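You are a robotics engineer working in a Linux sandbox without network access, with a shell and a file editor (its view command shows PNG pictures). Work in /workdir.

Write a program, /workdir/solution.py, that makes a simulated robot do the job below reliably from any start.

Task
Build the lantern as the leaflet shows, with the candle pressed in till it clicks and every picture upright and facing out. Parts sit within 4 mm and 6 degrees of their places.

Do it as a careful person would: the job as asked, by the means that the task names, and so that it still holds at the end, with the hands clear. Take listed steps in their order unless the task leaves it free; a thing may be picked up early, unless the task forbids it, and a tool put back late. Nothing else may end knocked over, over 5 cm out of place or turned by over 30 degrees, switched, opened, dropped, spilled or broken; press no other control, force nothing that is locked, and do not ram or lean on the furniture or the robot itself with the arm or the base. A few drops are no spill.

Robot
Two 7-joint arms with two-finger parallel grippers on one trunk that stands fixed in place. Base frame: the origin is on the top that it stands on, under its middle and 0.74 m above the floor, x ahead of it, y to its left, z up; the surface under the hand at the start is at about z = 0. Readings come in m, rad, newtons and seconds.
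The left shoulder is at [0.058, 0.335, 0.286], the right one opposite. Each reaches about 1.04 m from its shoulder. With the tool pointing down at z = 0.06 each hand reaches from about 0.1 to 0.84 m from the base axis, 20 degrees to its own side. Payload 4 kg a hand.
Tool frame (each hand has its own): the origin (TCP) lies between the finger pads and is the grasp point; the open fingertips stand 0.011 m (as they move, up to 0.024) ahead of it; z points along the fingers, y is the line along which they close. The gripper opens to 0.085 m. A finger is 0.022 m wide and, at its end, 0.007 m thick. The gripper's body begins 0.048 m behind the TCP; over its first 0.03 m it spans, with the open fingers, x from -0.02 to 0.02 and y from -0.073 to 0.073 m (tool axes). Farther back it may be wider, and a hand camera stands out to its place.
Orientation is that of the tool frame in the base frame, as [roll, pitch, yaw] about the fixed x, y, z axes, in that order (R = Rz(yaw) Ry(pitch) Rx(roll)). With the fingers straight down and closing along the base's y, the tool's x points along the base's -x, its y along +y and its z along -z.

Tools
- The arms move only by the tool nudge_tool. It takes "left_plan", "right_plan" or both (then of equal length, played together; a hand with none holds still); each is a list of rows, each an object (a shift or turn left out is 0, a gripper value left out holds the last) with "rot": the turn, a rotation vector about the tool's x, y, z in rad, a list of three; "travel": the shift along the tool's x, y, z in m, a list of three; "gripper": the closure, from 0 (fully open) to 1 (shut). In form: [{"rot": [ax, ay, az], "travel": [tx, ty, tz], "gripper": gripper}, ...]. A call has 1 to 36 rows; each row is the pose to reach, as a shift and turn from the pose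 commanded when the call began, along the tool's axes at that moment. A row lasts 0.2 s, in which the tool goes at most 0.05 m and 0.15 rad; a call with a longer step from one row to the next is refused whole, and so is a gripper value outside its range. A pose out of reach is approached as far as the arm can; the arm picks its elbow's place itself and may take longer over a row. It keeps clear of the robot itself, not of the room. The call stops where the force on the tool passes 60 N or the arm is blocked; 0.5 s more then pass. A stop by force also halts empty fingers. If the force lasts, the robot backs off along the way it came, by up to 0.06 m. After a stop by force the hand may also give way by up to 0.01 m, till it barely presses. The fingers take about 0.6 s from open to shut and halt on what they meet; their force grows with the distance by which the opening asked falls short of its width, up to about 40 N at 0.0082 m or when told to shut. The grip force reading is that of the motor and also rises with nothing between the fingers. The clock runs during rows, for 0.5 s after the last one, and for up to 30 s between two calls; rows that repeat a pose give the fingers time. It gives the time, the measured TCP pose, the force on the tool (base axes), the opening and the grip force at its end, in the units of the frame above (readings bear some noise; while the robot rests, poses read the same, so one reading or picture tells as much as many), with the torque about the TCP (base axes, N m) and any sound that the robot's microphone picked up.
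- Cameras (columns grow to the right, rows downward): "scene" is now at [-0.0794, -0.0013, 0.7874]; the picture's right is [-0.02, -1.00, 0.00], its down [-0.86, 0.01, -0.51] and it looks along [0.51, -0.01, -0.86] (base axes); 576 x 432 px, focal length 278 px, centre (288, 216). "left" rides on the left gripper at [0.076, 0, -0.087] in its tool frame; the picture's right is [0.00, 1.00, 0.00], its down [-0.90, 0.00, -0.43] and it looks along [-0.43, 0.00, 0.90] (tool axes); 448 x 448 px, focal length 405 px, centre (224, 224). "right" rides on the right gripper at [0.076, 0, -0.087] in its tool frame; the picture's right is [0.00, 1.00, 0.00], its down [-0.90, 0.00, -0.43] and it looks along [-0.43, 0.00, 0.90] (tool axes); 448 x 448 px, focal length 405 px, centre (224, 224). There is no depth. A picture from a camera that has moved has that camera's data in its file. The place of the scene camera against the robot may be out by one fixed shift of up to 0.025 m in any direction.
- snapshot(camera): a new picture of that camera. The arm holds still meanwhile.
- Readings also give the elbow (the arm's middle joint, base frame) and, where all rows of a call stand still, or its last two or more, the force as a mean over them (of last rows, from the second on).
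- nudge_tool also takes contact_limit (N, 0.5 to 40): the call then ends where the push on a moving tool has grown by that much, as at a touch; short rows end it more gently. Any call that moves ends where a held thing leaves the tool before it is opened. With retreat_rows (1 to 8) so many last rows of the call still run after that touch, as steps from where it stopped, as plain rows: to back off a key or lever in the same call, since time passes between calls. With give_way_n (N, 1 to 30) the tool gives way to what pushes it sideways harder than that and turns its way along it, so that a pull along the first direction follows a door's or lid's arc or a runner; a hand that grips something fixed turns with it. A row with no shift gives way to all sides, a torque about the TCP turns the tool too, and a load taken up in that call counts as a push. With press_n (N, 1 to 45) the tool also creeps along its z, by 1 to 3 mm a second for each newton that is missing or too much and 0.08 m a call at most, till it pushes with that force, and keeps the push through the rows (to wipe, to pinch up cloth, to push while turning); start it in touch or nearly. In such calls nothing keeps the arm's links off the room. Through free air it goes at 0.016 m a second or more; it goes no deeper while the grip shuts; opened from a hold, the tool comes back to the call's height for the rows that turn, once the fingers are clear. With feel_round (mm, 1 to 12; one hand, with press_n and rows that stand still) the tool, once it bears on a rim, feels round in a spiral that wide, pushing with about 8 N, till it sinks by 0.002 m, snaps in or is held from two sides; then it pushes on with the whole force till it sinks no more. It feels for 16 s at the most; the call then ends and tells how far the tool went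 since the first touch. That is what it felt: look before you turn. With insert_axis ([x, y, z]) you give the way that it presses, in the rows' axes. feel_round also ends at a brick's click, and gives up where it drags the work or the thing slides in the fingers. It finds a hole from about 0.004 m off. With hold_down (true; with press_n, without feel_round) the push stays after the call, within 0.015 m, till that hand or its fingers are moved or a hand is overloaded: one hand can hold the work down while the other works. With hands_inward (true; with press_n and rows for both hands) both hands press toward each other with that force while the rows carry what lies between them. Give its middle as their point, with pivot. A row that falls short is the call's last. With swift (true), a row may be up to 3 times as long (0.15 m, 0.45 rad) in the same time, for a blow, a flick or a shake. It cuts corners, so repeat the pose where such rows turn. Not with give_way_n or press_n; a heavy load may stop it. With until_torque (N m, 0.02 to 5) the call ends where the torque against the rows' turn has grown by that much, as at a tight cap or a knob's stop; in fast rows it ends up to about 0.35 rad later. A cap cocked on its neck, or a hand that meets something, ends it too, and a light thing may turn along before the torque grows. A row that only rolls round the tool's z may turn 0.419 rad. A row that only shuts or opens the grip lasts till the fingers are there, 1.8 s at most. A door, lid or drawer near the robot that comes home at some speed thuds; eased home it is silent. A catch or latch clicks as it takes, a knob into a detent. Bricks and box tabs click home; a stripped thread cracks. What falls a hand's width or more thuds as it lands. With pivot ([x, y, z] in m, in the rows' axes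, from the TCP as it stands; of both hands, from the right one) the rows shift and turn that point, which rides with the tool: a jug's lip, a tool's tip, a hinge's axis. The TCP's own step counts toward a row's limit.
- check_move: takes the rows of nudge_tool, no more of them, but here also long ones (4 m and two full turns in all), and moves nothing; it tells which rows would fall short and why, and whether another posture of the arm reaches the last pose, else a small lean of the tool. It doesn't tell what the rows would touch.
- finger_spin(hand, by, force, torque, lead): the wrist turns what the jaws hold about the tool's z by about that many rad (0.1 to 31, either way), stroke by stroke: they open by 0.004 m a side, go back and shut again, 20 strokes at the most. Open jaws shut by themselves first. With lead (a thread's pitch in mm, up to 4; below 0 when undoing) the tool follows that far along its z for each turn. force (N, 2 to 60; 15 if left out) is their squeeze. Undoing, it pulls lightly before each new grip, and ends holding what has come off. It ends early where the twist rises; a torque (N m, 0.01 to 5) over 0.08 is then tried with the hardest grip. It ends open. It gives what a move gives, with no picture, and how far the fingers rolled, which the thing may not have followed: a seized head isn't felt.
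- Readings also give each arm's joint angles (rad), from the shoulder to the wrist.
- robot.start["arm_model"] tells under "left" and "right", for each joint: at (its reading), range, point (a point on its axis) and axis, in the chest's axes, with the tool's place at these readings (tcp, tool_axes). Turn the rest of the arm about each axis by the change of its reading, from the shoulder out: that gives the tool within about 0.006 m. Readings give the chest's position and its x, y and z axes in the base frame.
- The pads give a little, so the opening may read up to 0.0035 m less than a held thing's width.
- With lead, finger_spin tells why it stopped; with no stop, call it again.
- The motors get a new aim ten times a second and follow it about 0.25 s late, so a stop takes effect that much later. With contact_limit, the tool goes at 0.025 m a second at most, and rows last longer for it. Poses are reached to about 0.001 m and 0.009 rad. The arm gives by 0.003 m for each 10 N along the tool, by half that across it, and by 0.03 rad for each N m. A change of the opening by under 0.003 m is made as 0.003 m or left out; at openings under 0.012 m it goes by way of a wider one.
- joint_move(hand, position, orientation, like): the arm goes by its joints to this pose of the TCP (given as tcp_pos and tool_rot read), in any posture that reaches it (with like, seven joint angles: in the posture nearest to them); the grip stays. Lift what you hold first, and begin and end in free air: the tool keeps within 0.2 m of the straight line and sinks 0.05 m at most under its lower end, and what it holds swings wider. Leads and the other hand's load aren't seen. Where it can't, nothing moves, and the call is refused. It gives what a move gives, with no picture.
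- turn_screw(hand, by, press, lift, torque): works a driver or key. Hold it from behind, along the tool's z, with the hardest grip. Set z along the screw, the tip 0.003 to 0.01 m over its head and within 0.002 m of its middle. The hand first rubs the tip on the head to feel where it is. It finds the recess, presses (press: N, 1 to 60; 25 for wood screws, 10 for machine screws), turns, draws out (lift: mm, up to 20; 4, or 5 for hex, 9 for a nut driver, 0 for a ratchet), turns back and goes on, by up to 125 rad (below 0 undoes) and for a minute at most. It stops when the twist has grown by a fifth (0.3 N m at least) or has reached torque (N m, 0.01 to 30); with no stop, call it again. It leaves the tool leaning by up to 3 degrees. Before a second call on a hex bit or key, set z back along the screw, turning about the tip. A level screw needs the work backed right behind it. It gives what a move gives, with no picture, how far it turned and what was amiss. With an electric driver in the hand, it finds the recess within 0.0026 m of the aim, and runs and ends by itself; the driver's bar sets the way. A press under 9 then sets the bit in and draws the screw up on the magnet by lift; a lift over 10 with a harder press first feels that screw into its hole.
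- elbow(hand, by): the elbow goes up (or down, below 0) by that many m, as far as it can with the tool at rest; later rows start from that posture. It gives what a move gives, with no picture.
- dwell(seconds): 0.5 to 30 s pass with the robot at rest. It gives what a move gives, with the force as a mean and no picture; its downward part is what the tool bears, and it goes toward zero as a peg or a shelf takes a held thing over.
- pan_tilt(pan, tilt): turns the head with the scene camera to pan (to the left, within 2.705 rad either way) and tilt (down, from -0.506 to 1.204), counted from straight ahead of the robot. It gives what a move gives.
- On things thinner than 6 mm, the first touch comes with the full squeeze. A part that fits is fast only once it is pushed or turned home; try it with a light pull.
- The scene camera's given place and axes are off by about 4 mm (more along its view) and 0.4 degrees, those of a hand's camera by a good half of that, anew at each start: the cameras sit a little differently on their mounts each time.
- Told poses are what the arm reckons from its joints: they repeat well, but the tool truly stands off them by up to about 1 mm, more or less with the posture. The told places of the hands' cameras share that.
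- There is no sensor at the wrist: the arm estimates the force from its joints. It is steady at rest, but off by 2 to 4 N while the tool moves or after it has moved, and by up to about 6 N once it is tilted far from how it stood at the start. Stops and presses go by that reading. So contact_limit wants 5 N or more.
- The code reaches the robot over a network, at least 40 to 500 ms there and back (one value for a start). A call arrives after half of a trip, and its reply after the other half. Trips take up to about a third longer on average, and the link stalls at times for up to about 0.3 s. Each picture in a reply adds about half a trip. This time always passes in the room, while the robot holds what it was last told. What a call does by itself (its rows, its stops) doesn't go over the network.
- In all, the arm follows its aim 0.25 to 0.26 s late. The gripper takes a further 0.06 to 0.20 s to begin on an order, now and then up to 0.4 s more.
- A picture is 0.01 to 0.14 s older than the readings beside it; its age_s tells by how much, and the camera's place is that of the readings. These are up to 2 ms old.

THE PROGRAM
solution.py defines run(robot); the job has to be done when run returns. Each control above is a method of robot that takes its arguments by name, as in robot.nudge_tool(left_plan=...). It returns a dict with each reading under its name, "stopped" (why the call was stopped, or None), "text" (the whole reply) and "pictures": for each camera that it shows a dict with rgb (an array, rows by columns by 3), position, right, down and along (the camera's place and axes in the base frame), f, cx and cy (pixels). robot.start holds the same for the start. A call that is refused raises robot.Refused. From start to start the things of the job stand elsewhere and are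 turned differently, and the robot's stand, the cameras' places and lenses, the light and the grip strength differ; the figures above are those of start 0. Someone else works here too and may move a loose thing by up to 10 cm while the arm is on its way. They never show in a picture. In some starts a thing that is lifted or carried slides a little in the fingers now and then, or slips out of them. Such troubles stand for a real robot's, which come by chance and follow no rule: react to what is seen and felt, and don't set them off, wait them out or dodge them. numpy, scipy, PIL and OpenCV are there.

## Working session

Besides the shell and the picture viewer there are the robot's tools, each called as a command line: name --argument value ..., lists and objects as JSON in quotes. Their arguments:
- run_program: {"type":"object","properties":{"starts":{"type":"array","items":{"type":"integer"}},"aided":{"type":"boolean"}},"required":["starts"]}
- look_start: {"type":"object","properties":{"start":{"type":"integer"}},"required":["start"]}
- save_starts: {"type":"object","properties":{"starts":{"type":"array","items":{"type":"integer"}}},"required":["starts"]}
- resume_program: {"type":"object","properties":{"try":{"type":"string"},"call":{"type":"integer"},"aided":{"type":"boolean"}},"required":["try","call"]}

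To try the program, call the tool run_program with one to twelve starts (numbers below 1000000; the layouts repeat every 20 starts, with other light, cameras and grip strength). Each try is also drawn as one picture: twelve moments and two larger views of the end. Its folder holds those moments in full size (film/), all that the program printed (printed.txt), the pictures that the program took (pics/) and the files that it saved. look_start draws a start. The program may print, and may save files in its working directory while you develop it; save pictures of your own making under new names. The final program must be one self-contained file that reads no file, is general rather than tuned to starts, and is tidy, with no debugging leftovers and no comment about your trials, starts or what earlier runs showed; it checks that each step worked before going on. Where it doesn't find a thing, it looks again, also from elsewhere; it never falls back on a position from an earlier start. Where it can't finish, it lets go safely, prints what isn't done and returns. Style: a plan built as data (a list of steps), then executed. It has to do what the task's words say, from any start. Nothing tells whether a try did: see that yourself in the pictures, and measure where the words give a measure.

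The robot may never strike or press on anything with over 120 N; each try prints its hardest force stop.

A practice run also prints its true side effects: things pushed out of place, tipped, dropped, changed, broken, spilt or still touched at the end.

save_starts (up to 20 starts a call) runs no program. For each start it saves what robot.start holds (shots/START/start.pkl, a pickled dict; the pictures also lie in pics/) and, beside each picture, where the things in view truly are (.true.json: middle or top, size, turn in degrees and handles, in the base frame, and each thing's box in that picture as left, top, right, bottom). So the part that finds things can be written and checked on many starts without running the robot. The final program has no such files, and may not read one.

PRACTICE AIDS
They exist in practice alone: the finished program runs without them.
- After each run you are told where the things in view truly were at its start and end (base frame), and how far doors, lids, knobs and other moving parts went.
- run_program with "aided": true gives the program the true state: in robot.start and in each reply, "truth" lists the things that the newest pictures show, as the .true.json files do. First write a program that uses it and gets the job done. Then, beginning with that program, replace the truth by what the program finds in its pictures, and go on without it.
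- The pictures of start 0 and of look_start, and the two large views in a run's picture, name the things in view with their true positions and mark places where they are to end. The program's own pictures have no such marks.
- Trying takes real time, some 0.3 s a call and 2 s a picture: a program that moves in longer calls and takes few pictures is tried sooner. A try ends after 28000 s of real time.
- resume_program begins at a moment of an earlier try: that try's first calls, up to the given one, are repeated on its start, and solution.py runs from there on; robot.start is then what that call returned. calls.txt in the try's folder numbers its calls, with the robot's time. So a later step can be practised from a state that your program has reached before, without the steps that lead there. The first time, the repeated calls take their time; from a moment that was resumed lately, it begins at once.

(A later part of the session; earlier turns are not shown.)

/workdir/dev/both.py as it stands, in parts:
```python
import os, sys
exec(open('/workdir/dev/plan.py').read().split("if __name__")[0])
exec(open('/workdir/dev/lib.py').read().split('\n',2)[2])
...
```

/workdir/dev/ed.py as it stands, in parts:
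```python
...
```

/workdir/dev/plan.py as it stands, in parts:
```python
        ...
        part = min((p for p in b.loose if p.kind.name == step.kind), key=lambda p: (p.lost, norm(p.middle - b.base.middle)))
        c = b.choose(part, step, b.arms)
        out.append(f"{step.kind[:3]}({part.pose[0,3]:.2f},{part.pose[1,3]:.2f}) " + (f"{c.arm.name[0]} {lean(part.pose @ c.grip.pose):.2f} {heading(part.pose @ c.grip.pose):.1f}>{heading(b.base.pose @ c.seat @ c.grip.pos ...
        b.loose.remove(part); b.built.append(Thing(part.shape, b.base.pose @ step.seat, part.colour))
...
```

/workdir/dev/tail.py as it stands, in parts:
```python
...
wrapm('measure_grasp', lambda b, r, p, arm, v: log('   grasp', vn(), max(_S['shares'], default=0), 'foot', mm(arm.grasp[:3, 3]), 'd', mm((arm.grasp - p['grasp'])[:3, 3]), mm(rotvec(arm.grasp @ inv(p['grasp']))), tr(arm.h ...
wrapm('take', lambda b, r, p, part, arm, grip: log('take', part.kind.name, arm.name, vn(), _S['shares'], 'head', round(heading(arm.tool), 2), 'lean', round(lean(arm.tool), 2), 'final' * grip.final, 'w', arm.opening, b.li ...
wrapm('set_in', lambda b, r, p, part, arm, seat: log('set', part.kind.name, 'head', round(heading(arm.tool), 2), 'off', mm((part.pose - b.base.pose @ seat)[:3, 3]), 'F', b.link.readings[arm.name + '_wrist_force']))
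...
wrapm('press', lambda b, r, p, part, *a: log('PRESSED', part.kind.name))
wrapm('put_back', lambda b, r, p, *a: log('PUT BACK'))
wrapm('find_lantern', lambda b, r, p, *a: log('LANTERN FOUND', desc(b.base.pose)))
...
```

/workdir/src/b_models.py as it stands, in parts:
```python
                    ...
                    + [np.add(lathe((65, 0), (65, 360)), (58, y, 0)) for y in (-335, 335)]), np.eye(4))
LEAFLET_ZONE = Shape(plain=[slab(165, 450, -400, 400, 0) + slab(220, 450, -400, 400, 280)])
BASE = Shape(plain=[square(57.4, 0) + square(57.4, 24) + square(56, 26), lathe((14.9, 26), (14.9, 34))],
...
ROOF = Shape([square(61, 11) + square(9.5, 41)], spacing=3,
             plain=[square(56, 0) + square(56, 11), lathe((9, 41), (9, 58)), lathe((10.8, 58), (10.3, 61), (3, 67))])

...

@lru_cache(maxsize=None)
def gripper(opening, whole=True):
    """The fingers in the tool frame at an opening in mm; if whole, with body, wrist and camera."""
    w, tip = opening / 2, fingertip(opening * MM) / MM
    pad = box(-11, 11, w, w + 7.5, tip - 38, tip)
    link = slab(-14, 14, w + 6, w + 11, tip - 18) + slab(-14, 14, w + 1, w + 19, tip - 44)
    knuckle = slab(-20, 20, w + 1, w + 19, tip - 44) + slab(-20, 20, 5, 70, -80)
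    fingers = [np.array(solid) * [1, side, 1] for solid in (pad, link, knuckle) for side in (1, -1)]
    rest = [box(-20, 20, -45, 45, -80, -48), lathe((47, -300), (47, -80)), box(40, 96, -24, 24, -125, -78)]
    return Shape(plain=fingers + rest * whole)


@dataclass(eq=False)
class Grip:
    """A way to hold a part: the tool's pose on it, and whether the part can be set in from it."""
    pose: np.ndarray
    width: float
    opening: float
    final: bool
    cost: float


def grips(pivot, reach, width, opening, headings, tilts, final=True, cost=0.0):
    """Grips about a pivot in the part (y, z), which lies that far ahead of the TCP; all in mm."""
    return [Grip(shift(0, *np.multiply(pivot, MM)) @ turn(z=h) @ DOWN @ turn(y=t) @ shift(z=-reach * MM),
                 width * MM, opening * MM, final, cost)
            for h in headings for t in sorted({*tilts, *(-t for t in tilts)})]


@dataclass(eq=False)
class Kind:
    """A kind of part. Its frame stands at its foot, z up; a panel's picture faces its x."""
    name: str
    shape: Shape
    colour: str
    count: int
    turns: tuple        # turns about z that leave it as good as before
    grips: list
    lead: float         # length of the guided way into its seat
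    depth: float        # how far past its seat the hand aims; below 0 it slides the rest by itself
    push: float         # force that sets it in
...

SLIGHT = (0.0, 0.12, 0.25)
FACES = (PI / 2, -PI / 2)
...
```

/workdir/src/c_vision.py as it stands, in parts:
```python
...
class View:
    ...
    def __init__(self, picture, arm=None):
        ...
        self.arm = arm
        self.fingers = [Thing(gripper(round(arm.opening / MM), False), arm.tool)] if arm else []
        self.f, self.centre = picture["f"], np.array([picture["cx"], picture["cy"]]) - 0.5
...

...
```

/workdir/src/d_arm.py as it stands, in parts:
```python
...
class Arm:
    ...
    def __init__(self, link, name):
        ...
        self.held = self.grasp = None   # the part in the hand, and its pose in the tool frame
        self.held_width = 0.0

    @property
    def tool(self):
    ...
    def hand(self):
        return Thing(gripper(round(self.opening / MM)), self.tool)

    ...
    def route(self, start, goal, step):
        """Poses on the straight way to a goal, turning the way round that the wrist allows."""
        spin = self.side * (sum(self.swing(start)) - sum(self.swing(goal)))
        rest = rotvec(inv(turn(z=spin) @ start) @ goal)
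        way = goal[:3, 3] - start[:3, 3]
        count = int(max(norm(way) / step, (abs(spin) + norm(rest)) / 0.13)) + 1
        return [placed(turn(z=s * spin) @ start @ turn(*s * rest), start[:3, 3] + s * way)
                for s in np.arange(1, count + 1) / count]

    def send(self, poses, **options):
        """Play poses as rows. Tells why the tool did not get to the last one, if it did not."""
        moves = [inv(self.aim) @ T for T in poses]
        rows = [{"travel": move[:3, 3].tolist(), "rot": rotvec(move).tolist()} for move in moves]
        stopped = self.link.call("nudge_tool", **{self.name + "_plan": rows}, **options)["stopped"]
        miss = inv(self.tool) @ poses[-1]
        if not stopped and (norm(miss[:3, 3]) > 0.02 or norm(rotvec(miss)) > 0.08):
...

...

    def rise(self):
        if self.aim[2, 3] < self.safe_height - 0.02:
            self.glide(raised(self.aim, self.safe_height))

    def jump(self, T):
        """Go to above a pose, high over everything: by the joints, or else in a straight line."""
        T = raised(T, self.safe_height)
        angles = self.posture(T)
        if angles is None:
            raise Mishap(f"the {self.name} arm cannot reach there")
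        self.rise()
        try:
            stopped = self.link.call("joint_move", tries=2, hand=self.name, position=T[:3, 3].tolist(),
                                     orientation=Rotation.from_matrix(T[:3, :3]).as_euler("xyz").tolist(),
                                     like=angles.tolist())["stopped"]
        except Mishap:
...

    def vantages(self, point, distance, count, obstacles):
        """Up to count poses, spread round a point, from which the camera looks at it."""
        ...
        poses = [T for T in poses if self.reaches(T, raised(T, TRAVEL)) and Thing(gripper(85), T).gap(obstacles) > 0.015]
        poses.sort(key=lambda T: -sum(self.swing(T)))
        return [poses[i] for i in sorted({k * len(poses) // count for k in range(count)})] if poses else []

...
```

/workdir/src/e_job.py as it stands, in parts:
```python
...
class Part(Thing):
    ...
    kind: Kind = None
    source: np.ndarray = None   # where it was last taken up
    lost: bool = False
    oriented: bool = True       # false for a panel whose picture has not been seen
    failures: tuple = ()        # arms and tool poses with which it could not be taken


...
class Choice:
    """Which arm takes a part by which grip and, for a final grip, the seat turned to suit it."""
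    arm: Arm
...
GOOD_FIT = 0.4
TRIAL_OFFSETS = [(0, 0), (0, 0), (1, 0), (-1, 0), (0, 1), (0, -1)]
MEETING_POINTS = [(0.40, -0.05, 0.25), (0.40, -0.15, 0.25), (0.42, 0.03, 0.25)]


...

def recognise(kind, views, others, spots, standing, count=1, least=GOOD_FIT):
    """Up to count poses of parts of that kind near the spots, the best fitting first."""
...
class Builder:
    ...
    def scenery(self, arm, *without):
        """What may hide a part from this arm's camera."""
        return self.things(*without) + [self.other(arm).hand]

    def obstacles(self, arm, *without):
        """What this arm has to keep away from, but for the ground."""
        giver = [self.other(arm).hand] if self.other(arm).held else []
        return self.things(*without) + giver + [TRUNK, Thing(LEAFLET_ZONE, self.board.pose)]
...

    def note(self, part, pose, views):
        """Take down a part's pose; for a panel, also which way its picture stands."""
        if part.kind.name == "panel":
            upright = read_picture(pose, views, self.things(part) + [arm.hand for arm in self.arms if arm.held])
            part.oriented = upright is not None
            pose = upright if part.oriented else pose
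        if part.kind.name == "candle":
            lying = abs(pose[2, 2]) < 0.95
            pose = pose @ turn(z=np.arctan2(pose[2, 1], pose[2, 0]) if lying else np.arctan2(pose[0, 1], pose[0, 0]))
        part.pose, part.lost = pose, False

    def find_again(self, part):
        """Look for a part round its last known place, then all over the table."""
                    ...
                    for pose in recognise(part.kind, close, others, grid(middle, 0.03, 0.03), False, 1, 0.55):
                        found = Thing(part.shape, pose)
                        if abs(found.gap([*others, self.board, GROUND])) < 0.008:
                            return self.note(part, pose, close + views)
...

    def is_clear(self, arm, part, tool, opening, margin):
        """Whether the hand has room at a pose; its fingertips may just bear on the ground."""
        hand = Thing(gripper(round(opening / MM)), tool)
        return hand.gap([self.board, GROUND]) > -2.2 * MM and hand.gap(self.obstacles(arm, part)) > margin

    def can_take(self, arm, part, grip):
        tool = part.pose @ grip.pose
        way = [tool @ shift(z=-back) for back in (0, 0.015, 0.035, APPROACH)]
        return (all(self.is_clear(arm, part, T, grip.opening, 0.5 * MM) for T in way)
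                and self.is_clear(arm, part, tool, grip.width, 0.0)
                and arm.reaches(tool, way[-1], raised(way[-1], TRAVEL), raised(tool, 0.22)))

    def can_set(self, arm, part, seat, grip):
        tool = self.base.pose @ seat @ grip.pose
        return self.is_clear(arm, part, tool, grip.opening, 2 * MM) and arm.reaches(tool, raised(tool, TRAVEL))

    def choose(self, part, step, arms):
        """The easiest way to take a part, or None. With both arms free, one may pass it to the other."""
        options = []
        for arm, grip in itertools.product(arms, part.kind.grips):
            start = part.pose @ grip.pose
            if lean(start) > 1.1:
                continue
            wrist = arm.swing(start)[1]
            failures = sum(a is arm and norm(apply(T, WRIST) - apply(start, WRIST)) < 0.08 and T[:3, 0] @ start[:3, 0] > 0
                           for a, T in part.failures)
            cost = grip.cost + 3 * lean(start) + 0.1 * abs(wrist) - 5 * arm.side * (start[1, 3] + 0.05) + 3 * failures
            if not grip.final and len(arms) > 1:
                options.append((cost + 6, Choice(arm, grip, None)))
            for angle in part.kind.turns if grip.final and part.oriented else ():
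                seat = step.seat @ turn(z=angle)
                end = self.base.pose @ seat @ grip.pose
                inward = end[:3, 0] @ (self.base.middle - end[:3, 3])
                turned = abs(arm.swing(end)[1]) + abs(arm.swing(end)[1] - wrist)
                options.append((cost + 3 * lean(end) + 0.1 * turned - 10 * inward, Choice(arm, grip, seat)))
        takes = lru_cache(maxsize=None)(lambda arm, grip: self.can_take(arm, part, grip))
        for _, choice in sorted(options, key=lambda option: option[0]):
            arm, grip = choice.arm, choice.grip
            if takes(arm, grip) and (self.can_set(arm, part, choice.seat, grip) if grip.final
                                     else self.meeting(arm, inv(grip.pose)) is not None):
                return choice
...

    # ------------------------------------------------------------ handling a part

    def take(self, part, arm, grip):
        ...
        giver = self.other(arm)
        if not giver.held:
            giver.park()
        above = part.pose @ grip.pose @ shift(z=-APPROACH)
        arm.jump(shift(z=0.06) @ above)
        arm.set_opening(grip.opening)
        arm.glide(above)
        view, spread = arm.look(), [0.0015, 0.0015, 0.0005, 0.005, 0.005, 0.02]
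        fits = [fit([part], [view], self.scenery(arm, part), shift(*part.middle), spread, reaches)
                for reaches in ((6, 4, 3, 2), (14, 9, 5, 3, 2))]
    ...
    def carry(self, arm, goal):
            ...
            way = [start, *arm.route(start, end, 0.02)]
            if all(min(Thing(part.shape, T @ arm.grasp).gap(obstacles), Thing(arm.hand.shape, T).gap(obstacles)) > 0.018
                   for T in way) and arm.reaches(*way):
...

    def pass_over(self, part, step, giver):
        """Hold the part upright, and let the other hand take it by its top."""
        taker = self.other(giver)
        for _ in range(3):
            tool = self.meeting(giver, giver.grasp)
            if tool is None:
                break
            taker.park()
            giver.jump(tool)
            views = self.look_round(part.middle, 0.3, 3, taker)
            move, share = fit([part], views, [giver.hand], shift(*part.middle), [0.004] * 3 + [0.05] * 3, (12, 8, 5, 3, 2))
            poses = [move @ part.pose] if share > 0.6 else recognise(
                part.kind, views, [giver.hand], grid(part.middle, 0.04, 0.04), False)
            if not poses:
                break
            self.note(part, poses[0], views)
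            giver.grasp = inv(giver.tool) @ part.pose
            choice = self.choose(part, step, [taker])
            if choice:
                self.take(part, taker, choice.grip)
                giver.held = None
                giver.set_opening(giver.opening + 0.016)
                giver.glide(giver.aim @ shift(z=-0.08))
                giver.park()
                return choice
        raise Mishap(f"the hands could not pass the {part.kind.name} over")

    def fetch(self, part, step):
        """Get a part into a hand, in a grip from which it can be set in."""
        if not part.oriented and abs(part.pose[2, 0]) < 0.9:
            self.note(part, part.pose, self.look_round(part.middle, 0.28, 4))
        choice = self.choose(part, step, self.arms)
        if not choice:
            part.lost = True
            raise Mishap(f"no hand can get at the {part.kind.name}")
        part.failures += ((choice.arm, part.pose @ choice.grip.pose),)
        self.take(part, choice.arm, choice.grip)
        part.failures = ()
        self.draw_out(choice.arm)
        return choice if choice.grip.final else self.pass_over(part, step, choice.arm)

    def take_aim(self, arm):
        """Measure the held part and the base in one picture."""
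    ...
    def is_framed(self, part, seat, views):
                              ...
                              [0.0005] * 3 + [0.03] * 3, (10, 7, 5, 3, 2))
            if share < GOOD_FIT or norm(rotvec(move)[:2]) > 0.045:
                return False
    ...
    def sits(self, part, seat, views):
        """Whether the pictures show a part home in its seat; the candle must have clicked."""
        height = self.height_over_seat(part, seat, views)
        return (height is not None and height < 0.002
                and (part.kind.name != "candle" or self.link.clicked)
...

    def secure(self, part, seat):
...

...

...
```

View /workdir/tmp/z.png

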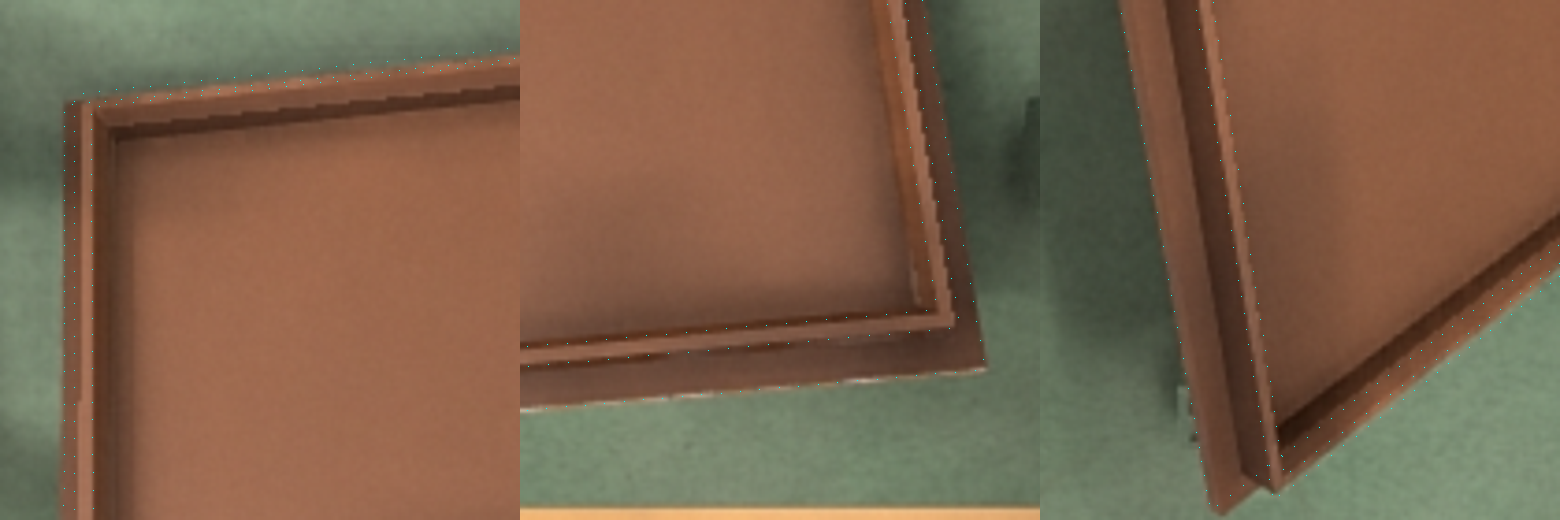

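```bash
cd /workdir; cp -r src tmp/src_016; cat > tmp/e.py <<'E'
exec(open('dev/ed.py').read())
# ---- models
sub(M, "slab(165, 450, -400, 400, 0) + slab(220, 450, -400, 400, 280)", "slab(160, 450, -400, 400, 0) + slab(295, 450, -400, 400, 280)")
sub(M, "plain=[square(56, 0) + square(56, 11), lathe((9, 41), (9, 58)), lathe((10.8, 58), (10.3, 61), (3, 67))])",
       "plain=[*fourfold(box(53, 56, -56, 56, 0, 11)), lathe((9, 41), (9, 58)),\n                    lathe((10.8, 58), (10.3, 61), (3, 67))])")
swap(M, "@lru_cache(maxsize=None)\ndef gripper", "@dataclass(eq=False)\nclass Kind", '''@lru_cache(maxsize=None)
def finger_shape(opening):
    """The fingers in the tool frame at an opening in mm."""
    w, tip = opening / 2, fingertip(opening * MM) / MM
    pad = box(-11, 11, w, w + 7.5, tip - 38, tip)
    link = slab(-14, 14, w + 6, w + 11, tip - 18) + slab(-14, 14, w + 1, w + 19, tip - 44)
    knuckle = slab(-20, 20, w + 1, w + 19, tip - 44) + slab(-20, 20, 5, 70, -80)
    return Shape(plain=[np.array(solid) * [1, side, 1] for solid in (pad, link, knuckle) for side in (1, -1)])


def fingers(tool, opening):
    return Thing(finger_shape(round(opening / MM)), tool)


PALM = Shape(plain=[box(-20, 20, -45, 45, -80, -48), lathe((51, -300), (51, -80)), box(40, 98, -26, 26, -127, -76)])


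def hand(tool, opening):
    """The fingers, and the gripper's body with the wrist and the camera."""
    return [fingers(tool, opening), Thing(PALM, tool)]


def gap(things, others):
    return min(thing.gap(others) for thing in things)


@dataclass(eq=False)
class Grip:
    """A way to hold a part: the tool's pose on it, and the fingers' opening on it and on the way."""
    pose: np.ndarray
    width: float
    opening: float
    cost: float


def grips(pivots, reach, width, opening, headings, tilts, cost=0.0):
    """Grips that tilt about a pivot in the part, which lies that far ahead of the TCP; lengths in mm."""
    return [Grip(turn(z=h) @ shift(*np.multiply(pivot, MM)) @ DOWN @ turn(y=t) @ shift(z=-reach * MM),
                 width * MM, opening * MM, cost)
            for pivot in pivots for h in headings for t in sorted({*tilts, *(-t for t in tilts)})]


def mirrored(*places):
    """Pivots at these distances to either side and heights."""
    return sorted({(side * x, 0, z) for x, z in places for side in (1, -1)})


''')
swap(M, "SLIGHT = (0.0", None, '''SLIGHT = (0.0, 0.12, 0.25, 0.4)
ALL_ROUND = SLIGHT + tuple(np.arange(2, 10.5) * PI / 10)
ENDS, FACES, TWELFTHS = (0.0, PI), (PI / 2, -PI / 2), tuple(np.arange(12) * PI / 6)
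PANEL_RIM = mirrored((0, 74), (14, 74), (26, 76), (26, 60), (26, 44), (26, 28), (26, 12), (0, 14))
KINDS = {kind.name: kind for kind in (
    Kind("base", BASE, "brown", 1, QUARTERS, [], 0, 0, 0, 0),
    Kind("roof", ROOF, "brown", 1, QUARTERS,
         grips([(0, 0, 59)], 6, 21.6, 50, QUARTERS, SLIGHT + (0.6, 0.8))
         + grips([(0, 0, 59)], 6, 21.6, 36, TWELFTHS, SLIGHT + (0.6, 0.8), 1)
         + [grip for y, z, reach, tilt in ((54.5, 9.5, 24, PI), (54.5, 5.5, 24, PI - 0.4))
            for grip in grips([(0, y, z)], reach, 3, 14, QUARTERS, (tilt,), 5 - z / 2)
            for grip in (grip, Grip(grip.pose @ turn(z=PI), grip.width, grip.opening, grip.cost))],
         0.008, 0.007, 10, 0.067),
    Kind("post", POST, "brown", 4, QUARTERS,
         grips([(0, 0, 90)], 4, 16, 34, QUARTERS, SLIGHT)
         + [grip for z in (90, 75, 50, 40, 28) for reach in (16, 23) for grip in
            grips([(0, 0, z)], reach, 16, 27, QUARTERS, ALL_ROUND + (0.8,), 0.5 + abs(z - 50) / 100 + reach / 100)],
         0.018, 0.007, 12, 0.1075, Shape(plain=[square(9.5, 0) + square(9.5, 17.9)])),
    Kind("panel", PANEL, "white", 4, (0.0,),
         grips([(0, 0, 74)], 4, 3, 25, FACES, SLIGHT)
         + [grip for reach in (6, 20) for grip in grips(PANEL_RIM, reach, 3, 15, FACES, ALL_ROUND, 1 + reach / 20)]
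         + [grip for z in (44, 32, 56, 20, 68, 12) for reach, tilt in ((6, 0), (10.7, 0), (13.4, 0.25), (16.3, 0.5))
            for grip in grips([(0, 0, z)], reach, 75, 84, ENDS, (PI / 2 - tilt, PI / 2 + tilt),
                              1 + abs(z - 44) / 40 + reach / 10)],
         0.090, -0.020, 12, 0.088, Shape(plain=[box(-4.5, 4.5, -41, 41, 0, 12)])),
    Kind("candle", CANDLE, "white", 1, tuple(np.arange(8) * PI / 4),
         grips([(0, 0, 19)], 10, 38, 66, QUARTERS, SLIGHT)
         + grips([(0, 0, 18)], 12, 38, 50, TWELFTHS, ALL_ROUND, 0.5),
         0.008, 0.012, 25, 0.029, Shape(plain=[lathe((15, 0), (15, 7))])),
)}
''')
sub(V, "[Thing(gripper(round(arm.opening / MM), False), arm.tool)]", "[fingers(arm.tool, arm.opening)]")
# ---- arm
sub(R, "        return Thing(gripper(round(self.opening / MM)), self.tool)", "        return hand(self.tool, self.opening)")
sub(R, "        self.held_width = 0.0\n", "        self.held_width = 0.0\n        self.pickup = None              # where the tool took it, if it stood upright there\n")
swap(R, "        spin = self.side * (sum(self.swing(start))", "    def send(", '''        spin = self.side * (sum(self.swing(start)) - sum(self.swing(goal)))
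        tip = Rotation.align_vectors([goal[:3, 2]], [start[:3, 2]])[0].as_rotvec()
        roll = wrap(rotvec(inv(turn(*tip) @ start) @ goal)[2] + spin) - spin
        way = goal[:3, 3] - start[:3, 3]
        count = int(max(norm(way) / step, (abs(roll) + norm(tip)) / 0.13)) + 1
        return [placed(turn(*s * tip) @ start @ turn(z=s * roll), start[:3, 3] + s * way)
                for s in np.arange(1, count + 1) / count]

''')
swap(R, "    def rise(self)", "        try:\n            stopped = self.link", '''    def rise(self):
        """Lift the hand to the height of travel, or as near it as the arm gets."""
        if self.aim[2, 3] < self.safe_height - 0.02:
            stopped = self.send(self.route(self.aim, raised(self.aim, self.safe_height), 0.03))
            if stopped and self.aim[2, 3] < 0.2:
                raise Mishap(f"the {self.name} arm could not rise: {stopped}")

    def jump(self, T):
        """Go to above a pose, high over everything: by the joints, or else in a straight line."""
        T = next((raised(T, z) for z in (self.safe_height, TRAVEL) if self.reaches(raised(T, z))), None)
        if T is None:
            raise Mishap(f"the {self.name} arm cannot reach there")
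        self.rise()
''')
sub(R, 'like=angles.tolist())["stopped"]', 'like=self.posture(T).tolist())["stopped"]')
swap(R, "    def vantages(", "        poses.sort(", '''    def vantages(self, point, distance, count, obstacles, like=DOWN):
        """Up to count poses, spread round a point, from which the camera looks at it. The tool points like that."""
        poses = [placed(like, point) @ turn(z=a) @ shift(*-EYE - distance * GAZE) for a in TWELFTHS]
        poses = [T for T in poses if self.reaches(T, raised(T, TRAVEL)) and gap(hand(T, 0.085), obstacles) > 0.015]
''')
sub(R, "        return [poses[i] for i in sorted({k * len(poses) // count for k in range(count)})] if poses else []",
       "        return [poses[i] for i in sorted({int((k + 0.5) * len(poses) / count) for k in range(count)})] if poses else []")
# ---- job
sub(J, "    source: np.ndarray = None   # where it was last taken up\n", "")
sub(J, "    failures: tuple = ()        # arms and tool poses with which it could not be taken\n",
       "    tries: tuple = ()           # the arms and tool poses with which it has been reached for\n")
sub(J, '"""Which arm takes a part by which grip and, for a final grip, the seat turned to suit it."""',
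       '"""Which arm takes a part by which grip, and the seat turned to suit it; none if it is to be passed on."""')
sub(J, "TRIAL_OFFSETS = [(0, 0), (0, 0), (1, 0), (-1, 0), (0, 1), (0, -1)]\nMEETING_POINTS = [(0.40, -0.05, 0.25), (0.40, -0.15, 0.25), (0.42, 0.03, 0.25)]\n",
       "TRIAL_OFFSETS = [(0, 0), (0, 0), (1.5, 0), (-1.5, 0), (0, 1.5), (0, -1.5)]\nPASSING_COST = 6\n")
sub(J, "return self.things(*without) + [self.other(arm).hand]", "return self.things(*without) + self.other(arm).hand")
sub(J, "giver = [self.other(arm).hand] if", "giver = self.other(arm).hand if")
swap(J, "    def note(self", "    def find_again", '''    def note(self, part, pose, views):
        """Take down a part's pose; for a panel, also which way its picture stands."""
        if part.kind.name == "panel":
            upright = read_picture(pose, views, self.things(part))
            part.oriented = upright is not None
            pose = upright if part.oriented else pose
        if part.kind.name == "candle":
            lying = abs(pose[2, 2]) < 0.95
            pose = pose @ turn(z=np.arctan2(pose[2, 1], pose[2, 0]) if lying else np.arctan2(pose[0, 1], pose[0, 0]))
        part.pose, part.lost = pose, False

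''')
sub(J, """                        found = Thing(part.shape, pose)
""", """                        pose = polish(part.shape, pose, close, others)[1]
                        found = Thing(part.shape, pose)
""")
sub(J, "def recognise(", '''def polish(shape, pose, views, others):
    """The share of edges found and the pose of the best fit, from a pose and from just beside it."""
    fits = []
    for offset in np.vstack([np.zeros(3), np.eye(3), -np.eye(3)]) * 0.004:
        guess = Thing(shape, pose @ shift(*offset))
        move, share = fit([guess], views, others, shift(*guess.middle), [0.003] * 3 + [0.05] * 3, (8, 5, 3, 2, 2))
        fits.append((share, move @ guess.pose))
    return max(fits, key=lambda entry: entry[0])


def recognise(''')
swap(J, "    def is_clear(", "    # ------------------------------------------------------------ handling a part", '''    def is_clear(self, arm, part, tool, opening, margin):
        """Whether the hand has room at a pose; its fingertips may just bear on the ground."""
        (tips, palm), ground, obstacles = hand(tool, opening), [self.board, GROUND], self.obstacles(arm, part)
        return tips.gap(ground) > -2.2 * MM and tips.gap(obstacles) > margin and palm.gap(obstacles + ground) > margin

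    def can_take(self, arm, part, grip, tight):
        """Whether an arm can get a grip on a part and lift it, with room to spare unless it may be tight."""
        tool, margin, lift = part.pose @ grip.pose, (0.7 if tight else 4) * MM, 0.22 if tight else 0.28
        way = [tool @ shift(z=-back) for back in (0, 0.015, 0.035, APPROACH, 2 * APPROACH)]
        return (all(self.is_clear(arm, part, T, grip.opening, margin) for T in way)
                and self.is_clear(arm, part, tool, grip.width, 0.0)
                and gap(hand(tool, grip.opening), [part]) > 0.5 * MM
                and arm.reaches(tool, way[-1], raised(way[-1], TRAVEL), raised(tool, lift)))

    def seating(self, arm, part, step, grip):
        """The step's seat, turned so that an arm can set the part in from a grip, or None."""
        def cost(seat):
            tool = self.base.pose @ seat @ grip.pose
            return 0.2 * abs(arm.swing(tool)[1]) - 10 * tool[:3, 0] @ (self.base.middle - tool[:3, 3])

        for seat in sorted((step.seat @ turn(z=angle) for angle in part.kind.turns), key=cost):
            tool = self.base.pose @ shift(z=max(0.0, -part.kind.depth)) @ seat @ grip.pose
            if self.is_clear(arm, part, tool, grip.opening, 2.5 * MM) and arm.reaches(tool, raised(tool, TRAVEL)):
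                return seat
        return None

    def offers(self, giver, giving, taking):
        """Poses in the air for a part that two tools hold at these poses, so that each leans to its own side."""
        half = np.arccos(np.clip(giving[:3, 2] @ taking[:3, 2], -1, 1)) / 2
        aim = np.array([0, -giver.side * np.sin(half), -np.cos(half)])
        R = Rotation.align_vectors([aim, aim * [1, -1, 1], [0, 0, 1]],
                                   [giving[:3, 2], taking[:3, 2], giving[:3, 0]], [1, 1, 0.01])[0]
        sides = sorted(self.base.middle[1] + np.array([-0.14, 0.14]), key=lambda y: abs(y + 0.07))
        for point in [(0.38, sides[0], 0.22), (0.40, -0.05, 0.28)]:
            for yaw, pitch in itertools.product((0, 0.35, -0.35), repeat=2):
                yield shift(*point) @ turn(z=yaw) @ turn(y=pitch) @ turn(*R.as_rotvec()) @ shift(*-giving[:3, 3])

    def meeting(self, giver, part, step, giving, width):
        """Where an arm with its tool at that pose on a part can offer it, and how the other takes it; or None."""
        taker = self.other(giver)
        leaving = [thing for wider, back in ((0, 0), (0.012, 0), (0.012, 0.03))
                   for thing in hand(giving @ shift(z=-back), min(width + wider, 0.085))]
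        tops = sorted((g for g in part.kind.grips if lean(g.pose) < 0.45), key=lambda g: g.cost + 3 * lean(g.pose))
        free = (g for g in tops[:150] if all(gap(hand(g.pose @ shift(z=-back), g.opening), leaving) > 3 * MM
                                             for back in (0, 0.03, APPROACH)))
        for grip in itertools.islice(free, 4):
            seat = self.seating(taker, part, step, grip)
            for pose in self.offers(giver, giving, grip.pose) if seat is not None else ():
                if all(arm.reaches(T, T @ shift(z=-0.12), raised(T, TRAVEL)) and self.is_clear(arm, part, T, 0.085, 0.02)
                       for arm, T in ((giver, pose @ giving), (taker, pose @ grip.pose))):
                    return pose, Choice(taker, grip, seat)
        return None

    def choose(self, part, step):
        """The easiest way to take a part, to set it in or to pass it on; or None."""
        options = []
        for arm, grip in itertools.product(self.arms, part.kind.grips):
            tool = part.pose @ grip.pose
            if lean(tool) < 1.1:
                alike = [norm(apply(T, WRIST) - apply(tool, WRIST)) < (0.08 if a is arm else 0.04)
                         and T[:3, 0] @ tool[:3, 0] > 0 for a, T in part.tries]
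                cost = (grip.cost + 4 * lean(tool) + 0.1 * abs(arm.swing(tool)[1])
                        - 5 * arm.side * (tool[1, 3] + 0.05) + 3 * sum(alike))
                for tight in (False, True):
                    options.append((cost + 2 * tight + PASSING_COST, arm, grip, tight, False))
                    if part.oriented and lean(grip.pose) < 1.0:
                        options.append((cost + 2 * tight + 4 * lean(grip.pose), arm, grip, tight, True))
        takes = lru_cache(maxsize=None)(lambda arm, grip, tight: self.can_take(arm, part, grip, tight))
        passes = lru_cache(maxsize=None)(lambda arm, grip: self.meeting(arm, part, step, grip.pose, grip.width))
        for _, arm, grip, tight, direct in sorted(options, key=lambda option: option[0]):
            if takes(arm, grip, tight):
                seat = self.seating(arm, part, step, grip) if direct else None
                if seat is not None if direct else passes(arm, grip):
                    return Choice(arm, grip, seat)
        return None

''')
swap(J, "        above = part.pose @ grip.pose @ shift(z=-APPROACH)", "        view, spread =", '''        above = part.pose @ grip.pose @ shift(z=-APPROACH)
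        arm.jump(above @ shift(z=-APPROACH))
        arm.set_opening(grip.opening)
        arm.glide(above @ shift(z=-APPROACH))
        arm.glide(above)
''')
sub(J, """        if not giver.held:
            part.source = part.pose
""", """        arm.pickup = arm.aim if part.pose[2, 2] > 0.99 and not giver.held else None
""")
sub(J, "if all(min(Thing(part.shape, T @ arm.grasp).gap(obstacles), Thing(arm.hand.shape, T).gap(obstacles)) > 0.018",
       "if all(gap([Thing(part.shape, T @ arm.grasp), *hand(T, arm.opening)], obstacles) > 0.018")
swap(J, "    def pass_over(", "    def take_aim(", '''    def pass_over(self, part, step, giver):
        """Hold the part out, and let the other hand look at it and take it by its top."""
        taker = self.other(giver)
        for _ in range(3):
            taker.park()
            meeting = self.meeting(giver, part, step, inv(giver.grasp), giver.opening)
            if not meeting:
                break
            pose, choice = meeting
            giver.jump(pose @ inv(giver.grasp))
            giver.glide(pose @ inv(giver.grasp))
            views = taker.look_from(taker.vantages(part.middle, 0.25, 4, self.obstacles(taker), pose @ choice.grip.pose))
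            share, seen = polish(part.shape, part.pose, views, giver.hand)
            if share < 0.55:
                found = recognise(part.kind, views, giver.hand, grid(part.middle, 0.04, 0.04), False, 1, share + 0.1)
                seen, part.oriented = (found[0], part.kind.name != "panel") if found else (seen, part.oriented)
            upright = None if part.oriented else read_picture(seen, views, giver.hand)
            part.pose, part.oriented = (seen, part.oriented) if upright is None else (upright, True)
            giver.grasp = inv(giver.tool) @ part.pose
            if part.oriented and norm(rotvec(inv(pose) @ part.pose)) < 0.3 and self.can_take(taker, part, choice.grip, True):
                self.take(part, taker, choice.grip)
                giver.held = None
                giver.set_opening(giver.opening + 0.012)
                giver.glide(giver.aim @ shift(z=-0.12))
                giver.park()
                return choice
        raise Mishap(f"the hands could not pass the {part.kind.name} over")

    def dislodge(self, part):
        """Drag a part that no hand can get at into the open, with the shut fingertips pressed on it."""
        others = self.obstacles(self.arms[0], part)

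        def room(way):
            gaps = np.array([Thing(part.shape, shift(*s * way) @ part.pose).gap(others) for s in (0.2, 0.4, 0.7, 1)])
            return np.minimum(gaps, 5 * gaps).clip(max=0.03).sum()

        ways = sorted((0.04 * turn(z=angle)[:3, 0] for angle in TWELFTHS), key=room, reverse=True)
        arms = sorted(self.arms, key=lambda a: -a.side * (part.middle[1] + 0.05))
        for way, tilt, up, angle in itertools.product(ways[:5], (0, 0.35, 0.7), (0, 0.25, -0.25), TWELFTHS):
            spot = apply(part.pose, part.shape.middle * [1, 1, 1 + 2 * up])
            tool = shift(*spot) @ turn(z=angle) @ DOWN @ turn(y=tilt) @ shift(z=-fingertip(0))
            while gap(hand(tool, 0), [part]) < 0:
                tool = shift(z=0.002) @ tool
            for arm in arms:
                if all(self.is_clear(arm, part, shift(*s * way) @ tool, 0, 2 * MM) for s in (0, 0.5, 1)) \\
                        and arm.reaches(tool, raised(tool, TRAVEL), shift(*way) @ tool):
                    self.other(arm).park()
                    arm.jump(tool)
                    arm.set_opening(0.0)
                    arm.glide(shift(z=0.02) @ tool)
                    arm.feel([0, 0, -0.035], 6)
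                    arm.slide([0, 0, -0.0015])
                    arm.feel(way, 14)
                    return arm.rise()

    def fetch(self, part, step):
        """Get a part into a hand, in a grip from which it can be set in."""
        if not part.oriented and abs(part.pose[2, 0]) < 0.9:
            self.note(part, part.pose, self.look_round(part.middle, 0.28, 4))
        choice = self.choose(part, step)
        if not choice:
            part.lost = True
            self.dislodge(part)
            raise Mishap(f"no hand could get at the {part.kind.name}")
        part.tries += ((choice.arm, part.pose @ choice.grip.pose),)
        self.take(part, choice.arm, choice.grip)
        self.draw_out(choice.arm)
        return self.pass_over(part, step, choice.arm) if choice.seat is None else choice

''')
sub(J, "if share < GOOD_FIT or norm(rotvec(move)[:2]) > 0.045:", "if share < 0.5 or norm(rotvec(move)[:2]) > 0.045:")
sub(J, """        if self.height_over_seat(part, seat, views) is None:
            return False
""", """        height = self.height_over_seat(part, seat, views)
        if height is None or (height < 0.002 and part.kind.name != "candle"):
            return False
""")
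swap(J, "    def put_back(", "    def clear_hands(", '''    def put_down(self, arm):
        """Return the held part to where it stood, or else lay it on a free part of the board."""
        part, others = arm.held, self.obstacles(arm, arm.held)
        tool = turn(z=heading(arm.aim)) @ DOWN
        height = BOARD_TOP - apply(tool @ arm.grasp, part.shape.skin)[:, 2].min()
        places = [shift(x, y, height) @ tool for x, y, _ in self.spots(self.board.middle, 0.4)[::37]]
        places.sort(key=lambda T: -Thing(part.shape, T @ arm.grasp).gap(others))
        for place in [arm.pickup] * (arm.pickup is not None) + places:
            if arm.reaches(place, raised(place, TRAVEL)):
                arm.jump(place)
                arm.glide(shift(z=0.1) @ place)
                arm.feel([0, 0, -0.1], 8)
                part.lost = True
                return self.let_go(arm)

''')
sub(J, "self.put_back(arm)", "self.put_down(arm)")
sub(J, """        if part.lost and part.source is not None and norm((part.pose - self.base.pose @ step.seat)[:2, 3]) < 0.02:
""", """        if any(arm.held for arm in self.arms):
            raise Mishap("a hand is not free")
        if part.lost and part.tries and norm((part.pose - self.base.pose @ step.seat)[:2, 3]) < 0.02:
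""")
sub('dev/plan.py', "b.choose(part, step, b.arms)", "b.choose(part, step)")
sub('dev/plan.py', """ if c else 'NONE'))""", """ if c and c.seat is not None else 'PASS' if c else 'NONE'))""")
sub(T, "'final' * grip.final, ", "'glean', round(lean(grip.pose), 2), ")
sub(T, "wrapm('put_back', lambda b, r, p, *a: log('PUT BACK'))", """wrapm('put_down', lambda b, r, p, *a: log('PUT DOWN'))
wrapm('dislodge', lambda b, r, p, *a: log('DISLODGED', [mm(x.tool[:3, 3]) for x in b.arms]))
wrapm('choose', lambda b, r, p, part, step: r and (r.grip.cost or r.seat is None) and log('choose', r.arm.name, 'pass' * (r.seat is None), 'cost', round(r.grip.cost, 2), desc(r.grip.pose), 'w', r.grip.width, round(time.time() - p['t'])))
_polish = polish
def polish(shape, pose, views, others):
    s, P = _polish(shape, pose, views, others); log('   polish', vn(), len(views), round(s, 2), desc(inv(pose) @ P)); return s, P""")
E
python tmp/e.py && python dev/plan.py; grep -n "gripper(" src/*.py
```

```text
0.345 -0.04 18 can(0.26,0.10) l 0.00 1.6>2.4 | pos(0.27,0.23) l 0.00 3.1>3.1 | pos(0.39,0.23) l 0.00 3.1>-0.0 | pos(0.27,0.30) l 0.12 3.1>1.6 | pos(0.39,0.30) l 0.00 3.1>1.6 | pan(0.39,-0.20) r 0.03 -1.6>1.6 | pan(0.26,-0.20) r 0.03 -1.6>3.1 | pan(0.39,-0.33) r 0.03 -1.6>-0.0 | pan(0.26,-0.33) r 0.12 -1.6>-1.6 | roo(0.41,0.12) l 0.00 3.1>1.6
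0.345 0.01 8 can(0.26,0.15) l 0.00 3.1>2.4 | pos(0.27,0.28) l 0.12 3.1>3.1 | pos(0.39,0.28) l 0.00 3.1>-0.0 | pos(0.27,0.35) l 0.12 3.1>1.6 | pos(0.39,0.35) l 0.00 3.1>1.6 | pan(0.39,-0.15) r 0.03 -1.6>1.6 | pan(0.26,-0.15) r 0.03 -1.6>3.1 | pan(0.39,-0.28) r 0.03 -1.6>-0.0 | pan(0.26,-0.28) r 0.12 -1.6>-1.6 | roo(0.41,0.17) l 0.00 3.1>1.6
0.345 -0.14 7 can(0.26,0.00) l 0.00 1.6>2.4 | pos(0.27,0.12) l 0.00 3.1>3.1 | pos(0.39,0.12) l 0.00 3.1>-0.0 | pos(0.27,0.20) l 0.00 3.1>1.6 | pos(0.39,0.20) l 0.00 3.1>1.6 | pan(0.39,-0.30) r 0.03 -1.6>1.6 | pan(0.26,-0.30) r 0.25 -1.6>3.1 | pan(0.39,-0.43) r 0.03 1.6>-3.1 | pan(0.26,-0.43) r 0.03 1.6>1.6 | roo(0.41,0.02) l 0.00 3.1>1.6
0.345 -0.09 4 can(0.26,0.05) l 0.00 1.6>2.4 | pos(0.27,0.18) l 0.00 3.1>3.1 | pos(0.39,0.18) l 0.00 3.1>-0.0 | pos(0.27,0.25) l 0.00 3.1>1.6 | pos(0.39,0.25) l 0.00 3.1>1.6 | pan(0.39,-0.25) r 0.03 -1.6>1.6 | pan(0.26,-0.25) r 0.03 -1.6>3.1 | pan(0.39,-0.38) r 0.03 1.6>-3.1 | pan(0.26,-0.38) r 0.12 1.6>1.6 | roo(0.41,0.07) l 0.00 3.1>1.6
0.295 -0.04 35 can(0.21,0.10) l 0.00 1.6>2.4 | pos(0.22,0.23) l 0.12 3.1>3.1 | pos(0.34,0.23) l 0.00 3.1>-0.0 | pos(0.22,0.30) l 0.25 3.1>1.6 | pos(0.34,0.30) l 0.00 3.1>1.6 | pan(0.34,-0.20) r 0.03 -1.6>1.6 | pan(0.21,-0.20) r 0.12 -1.6>3.1 | pan(0.34,-0.33) r 0.03 -1.6>-0.0 | pan(0.21,-0.33) l 0.12 1.6>1.6 | roo(0.36,0.12) l 0.00 3.1>1.6
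```

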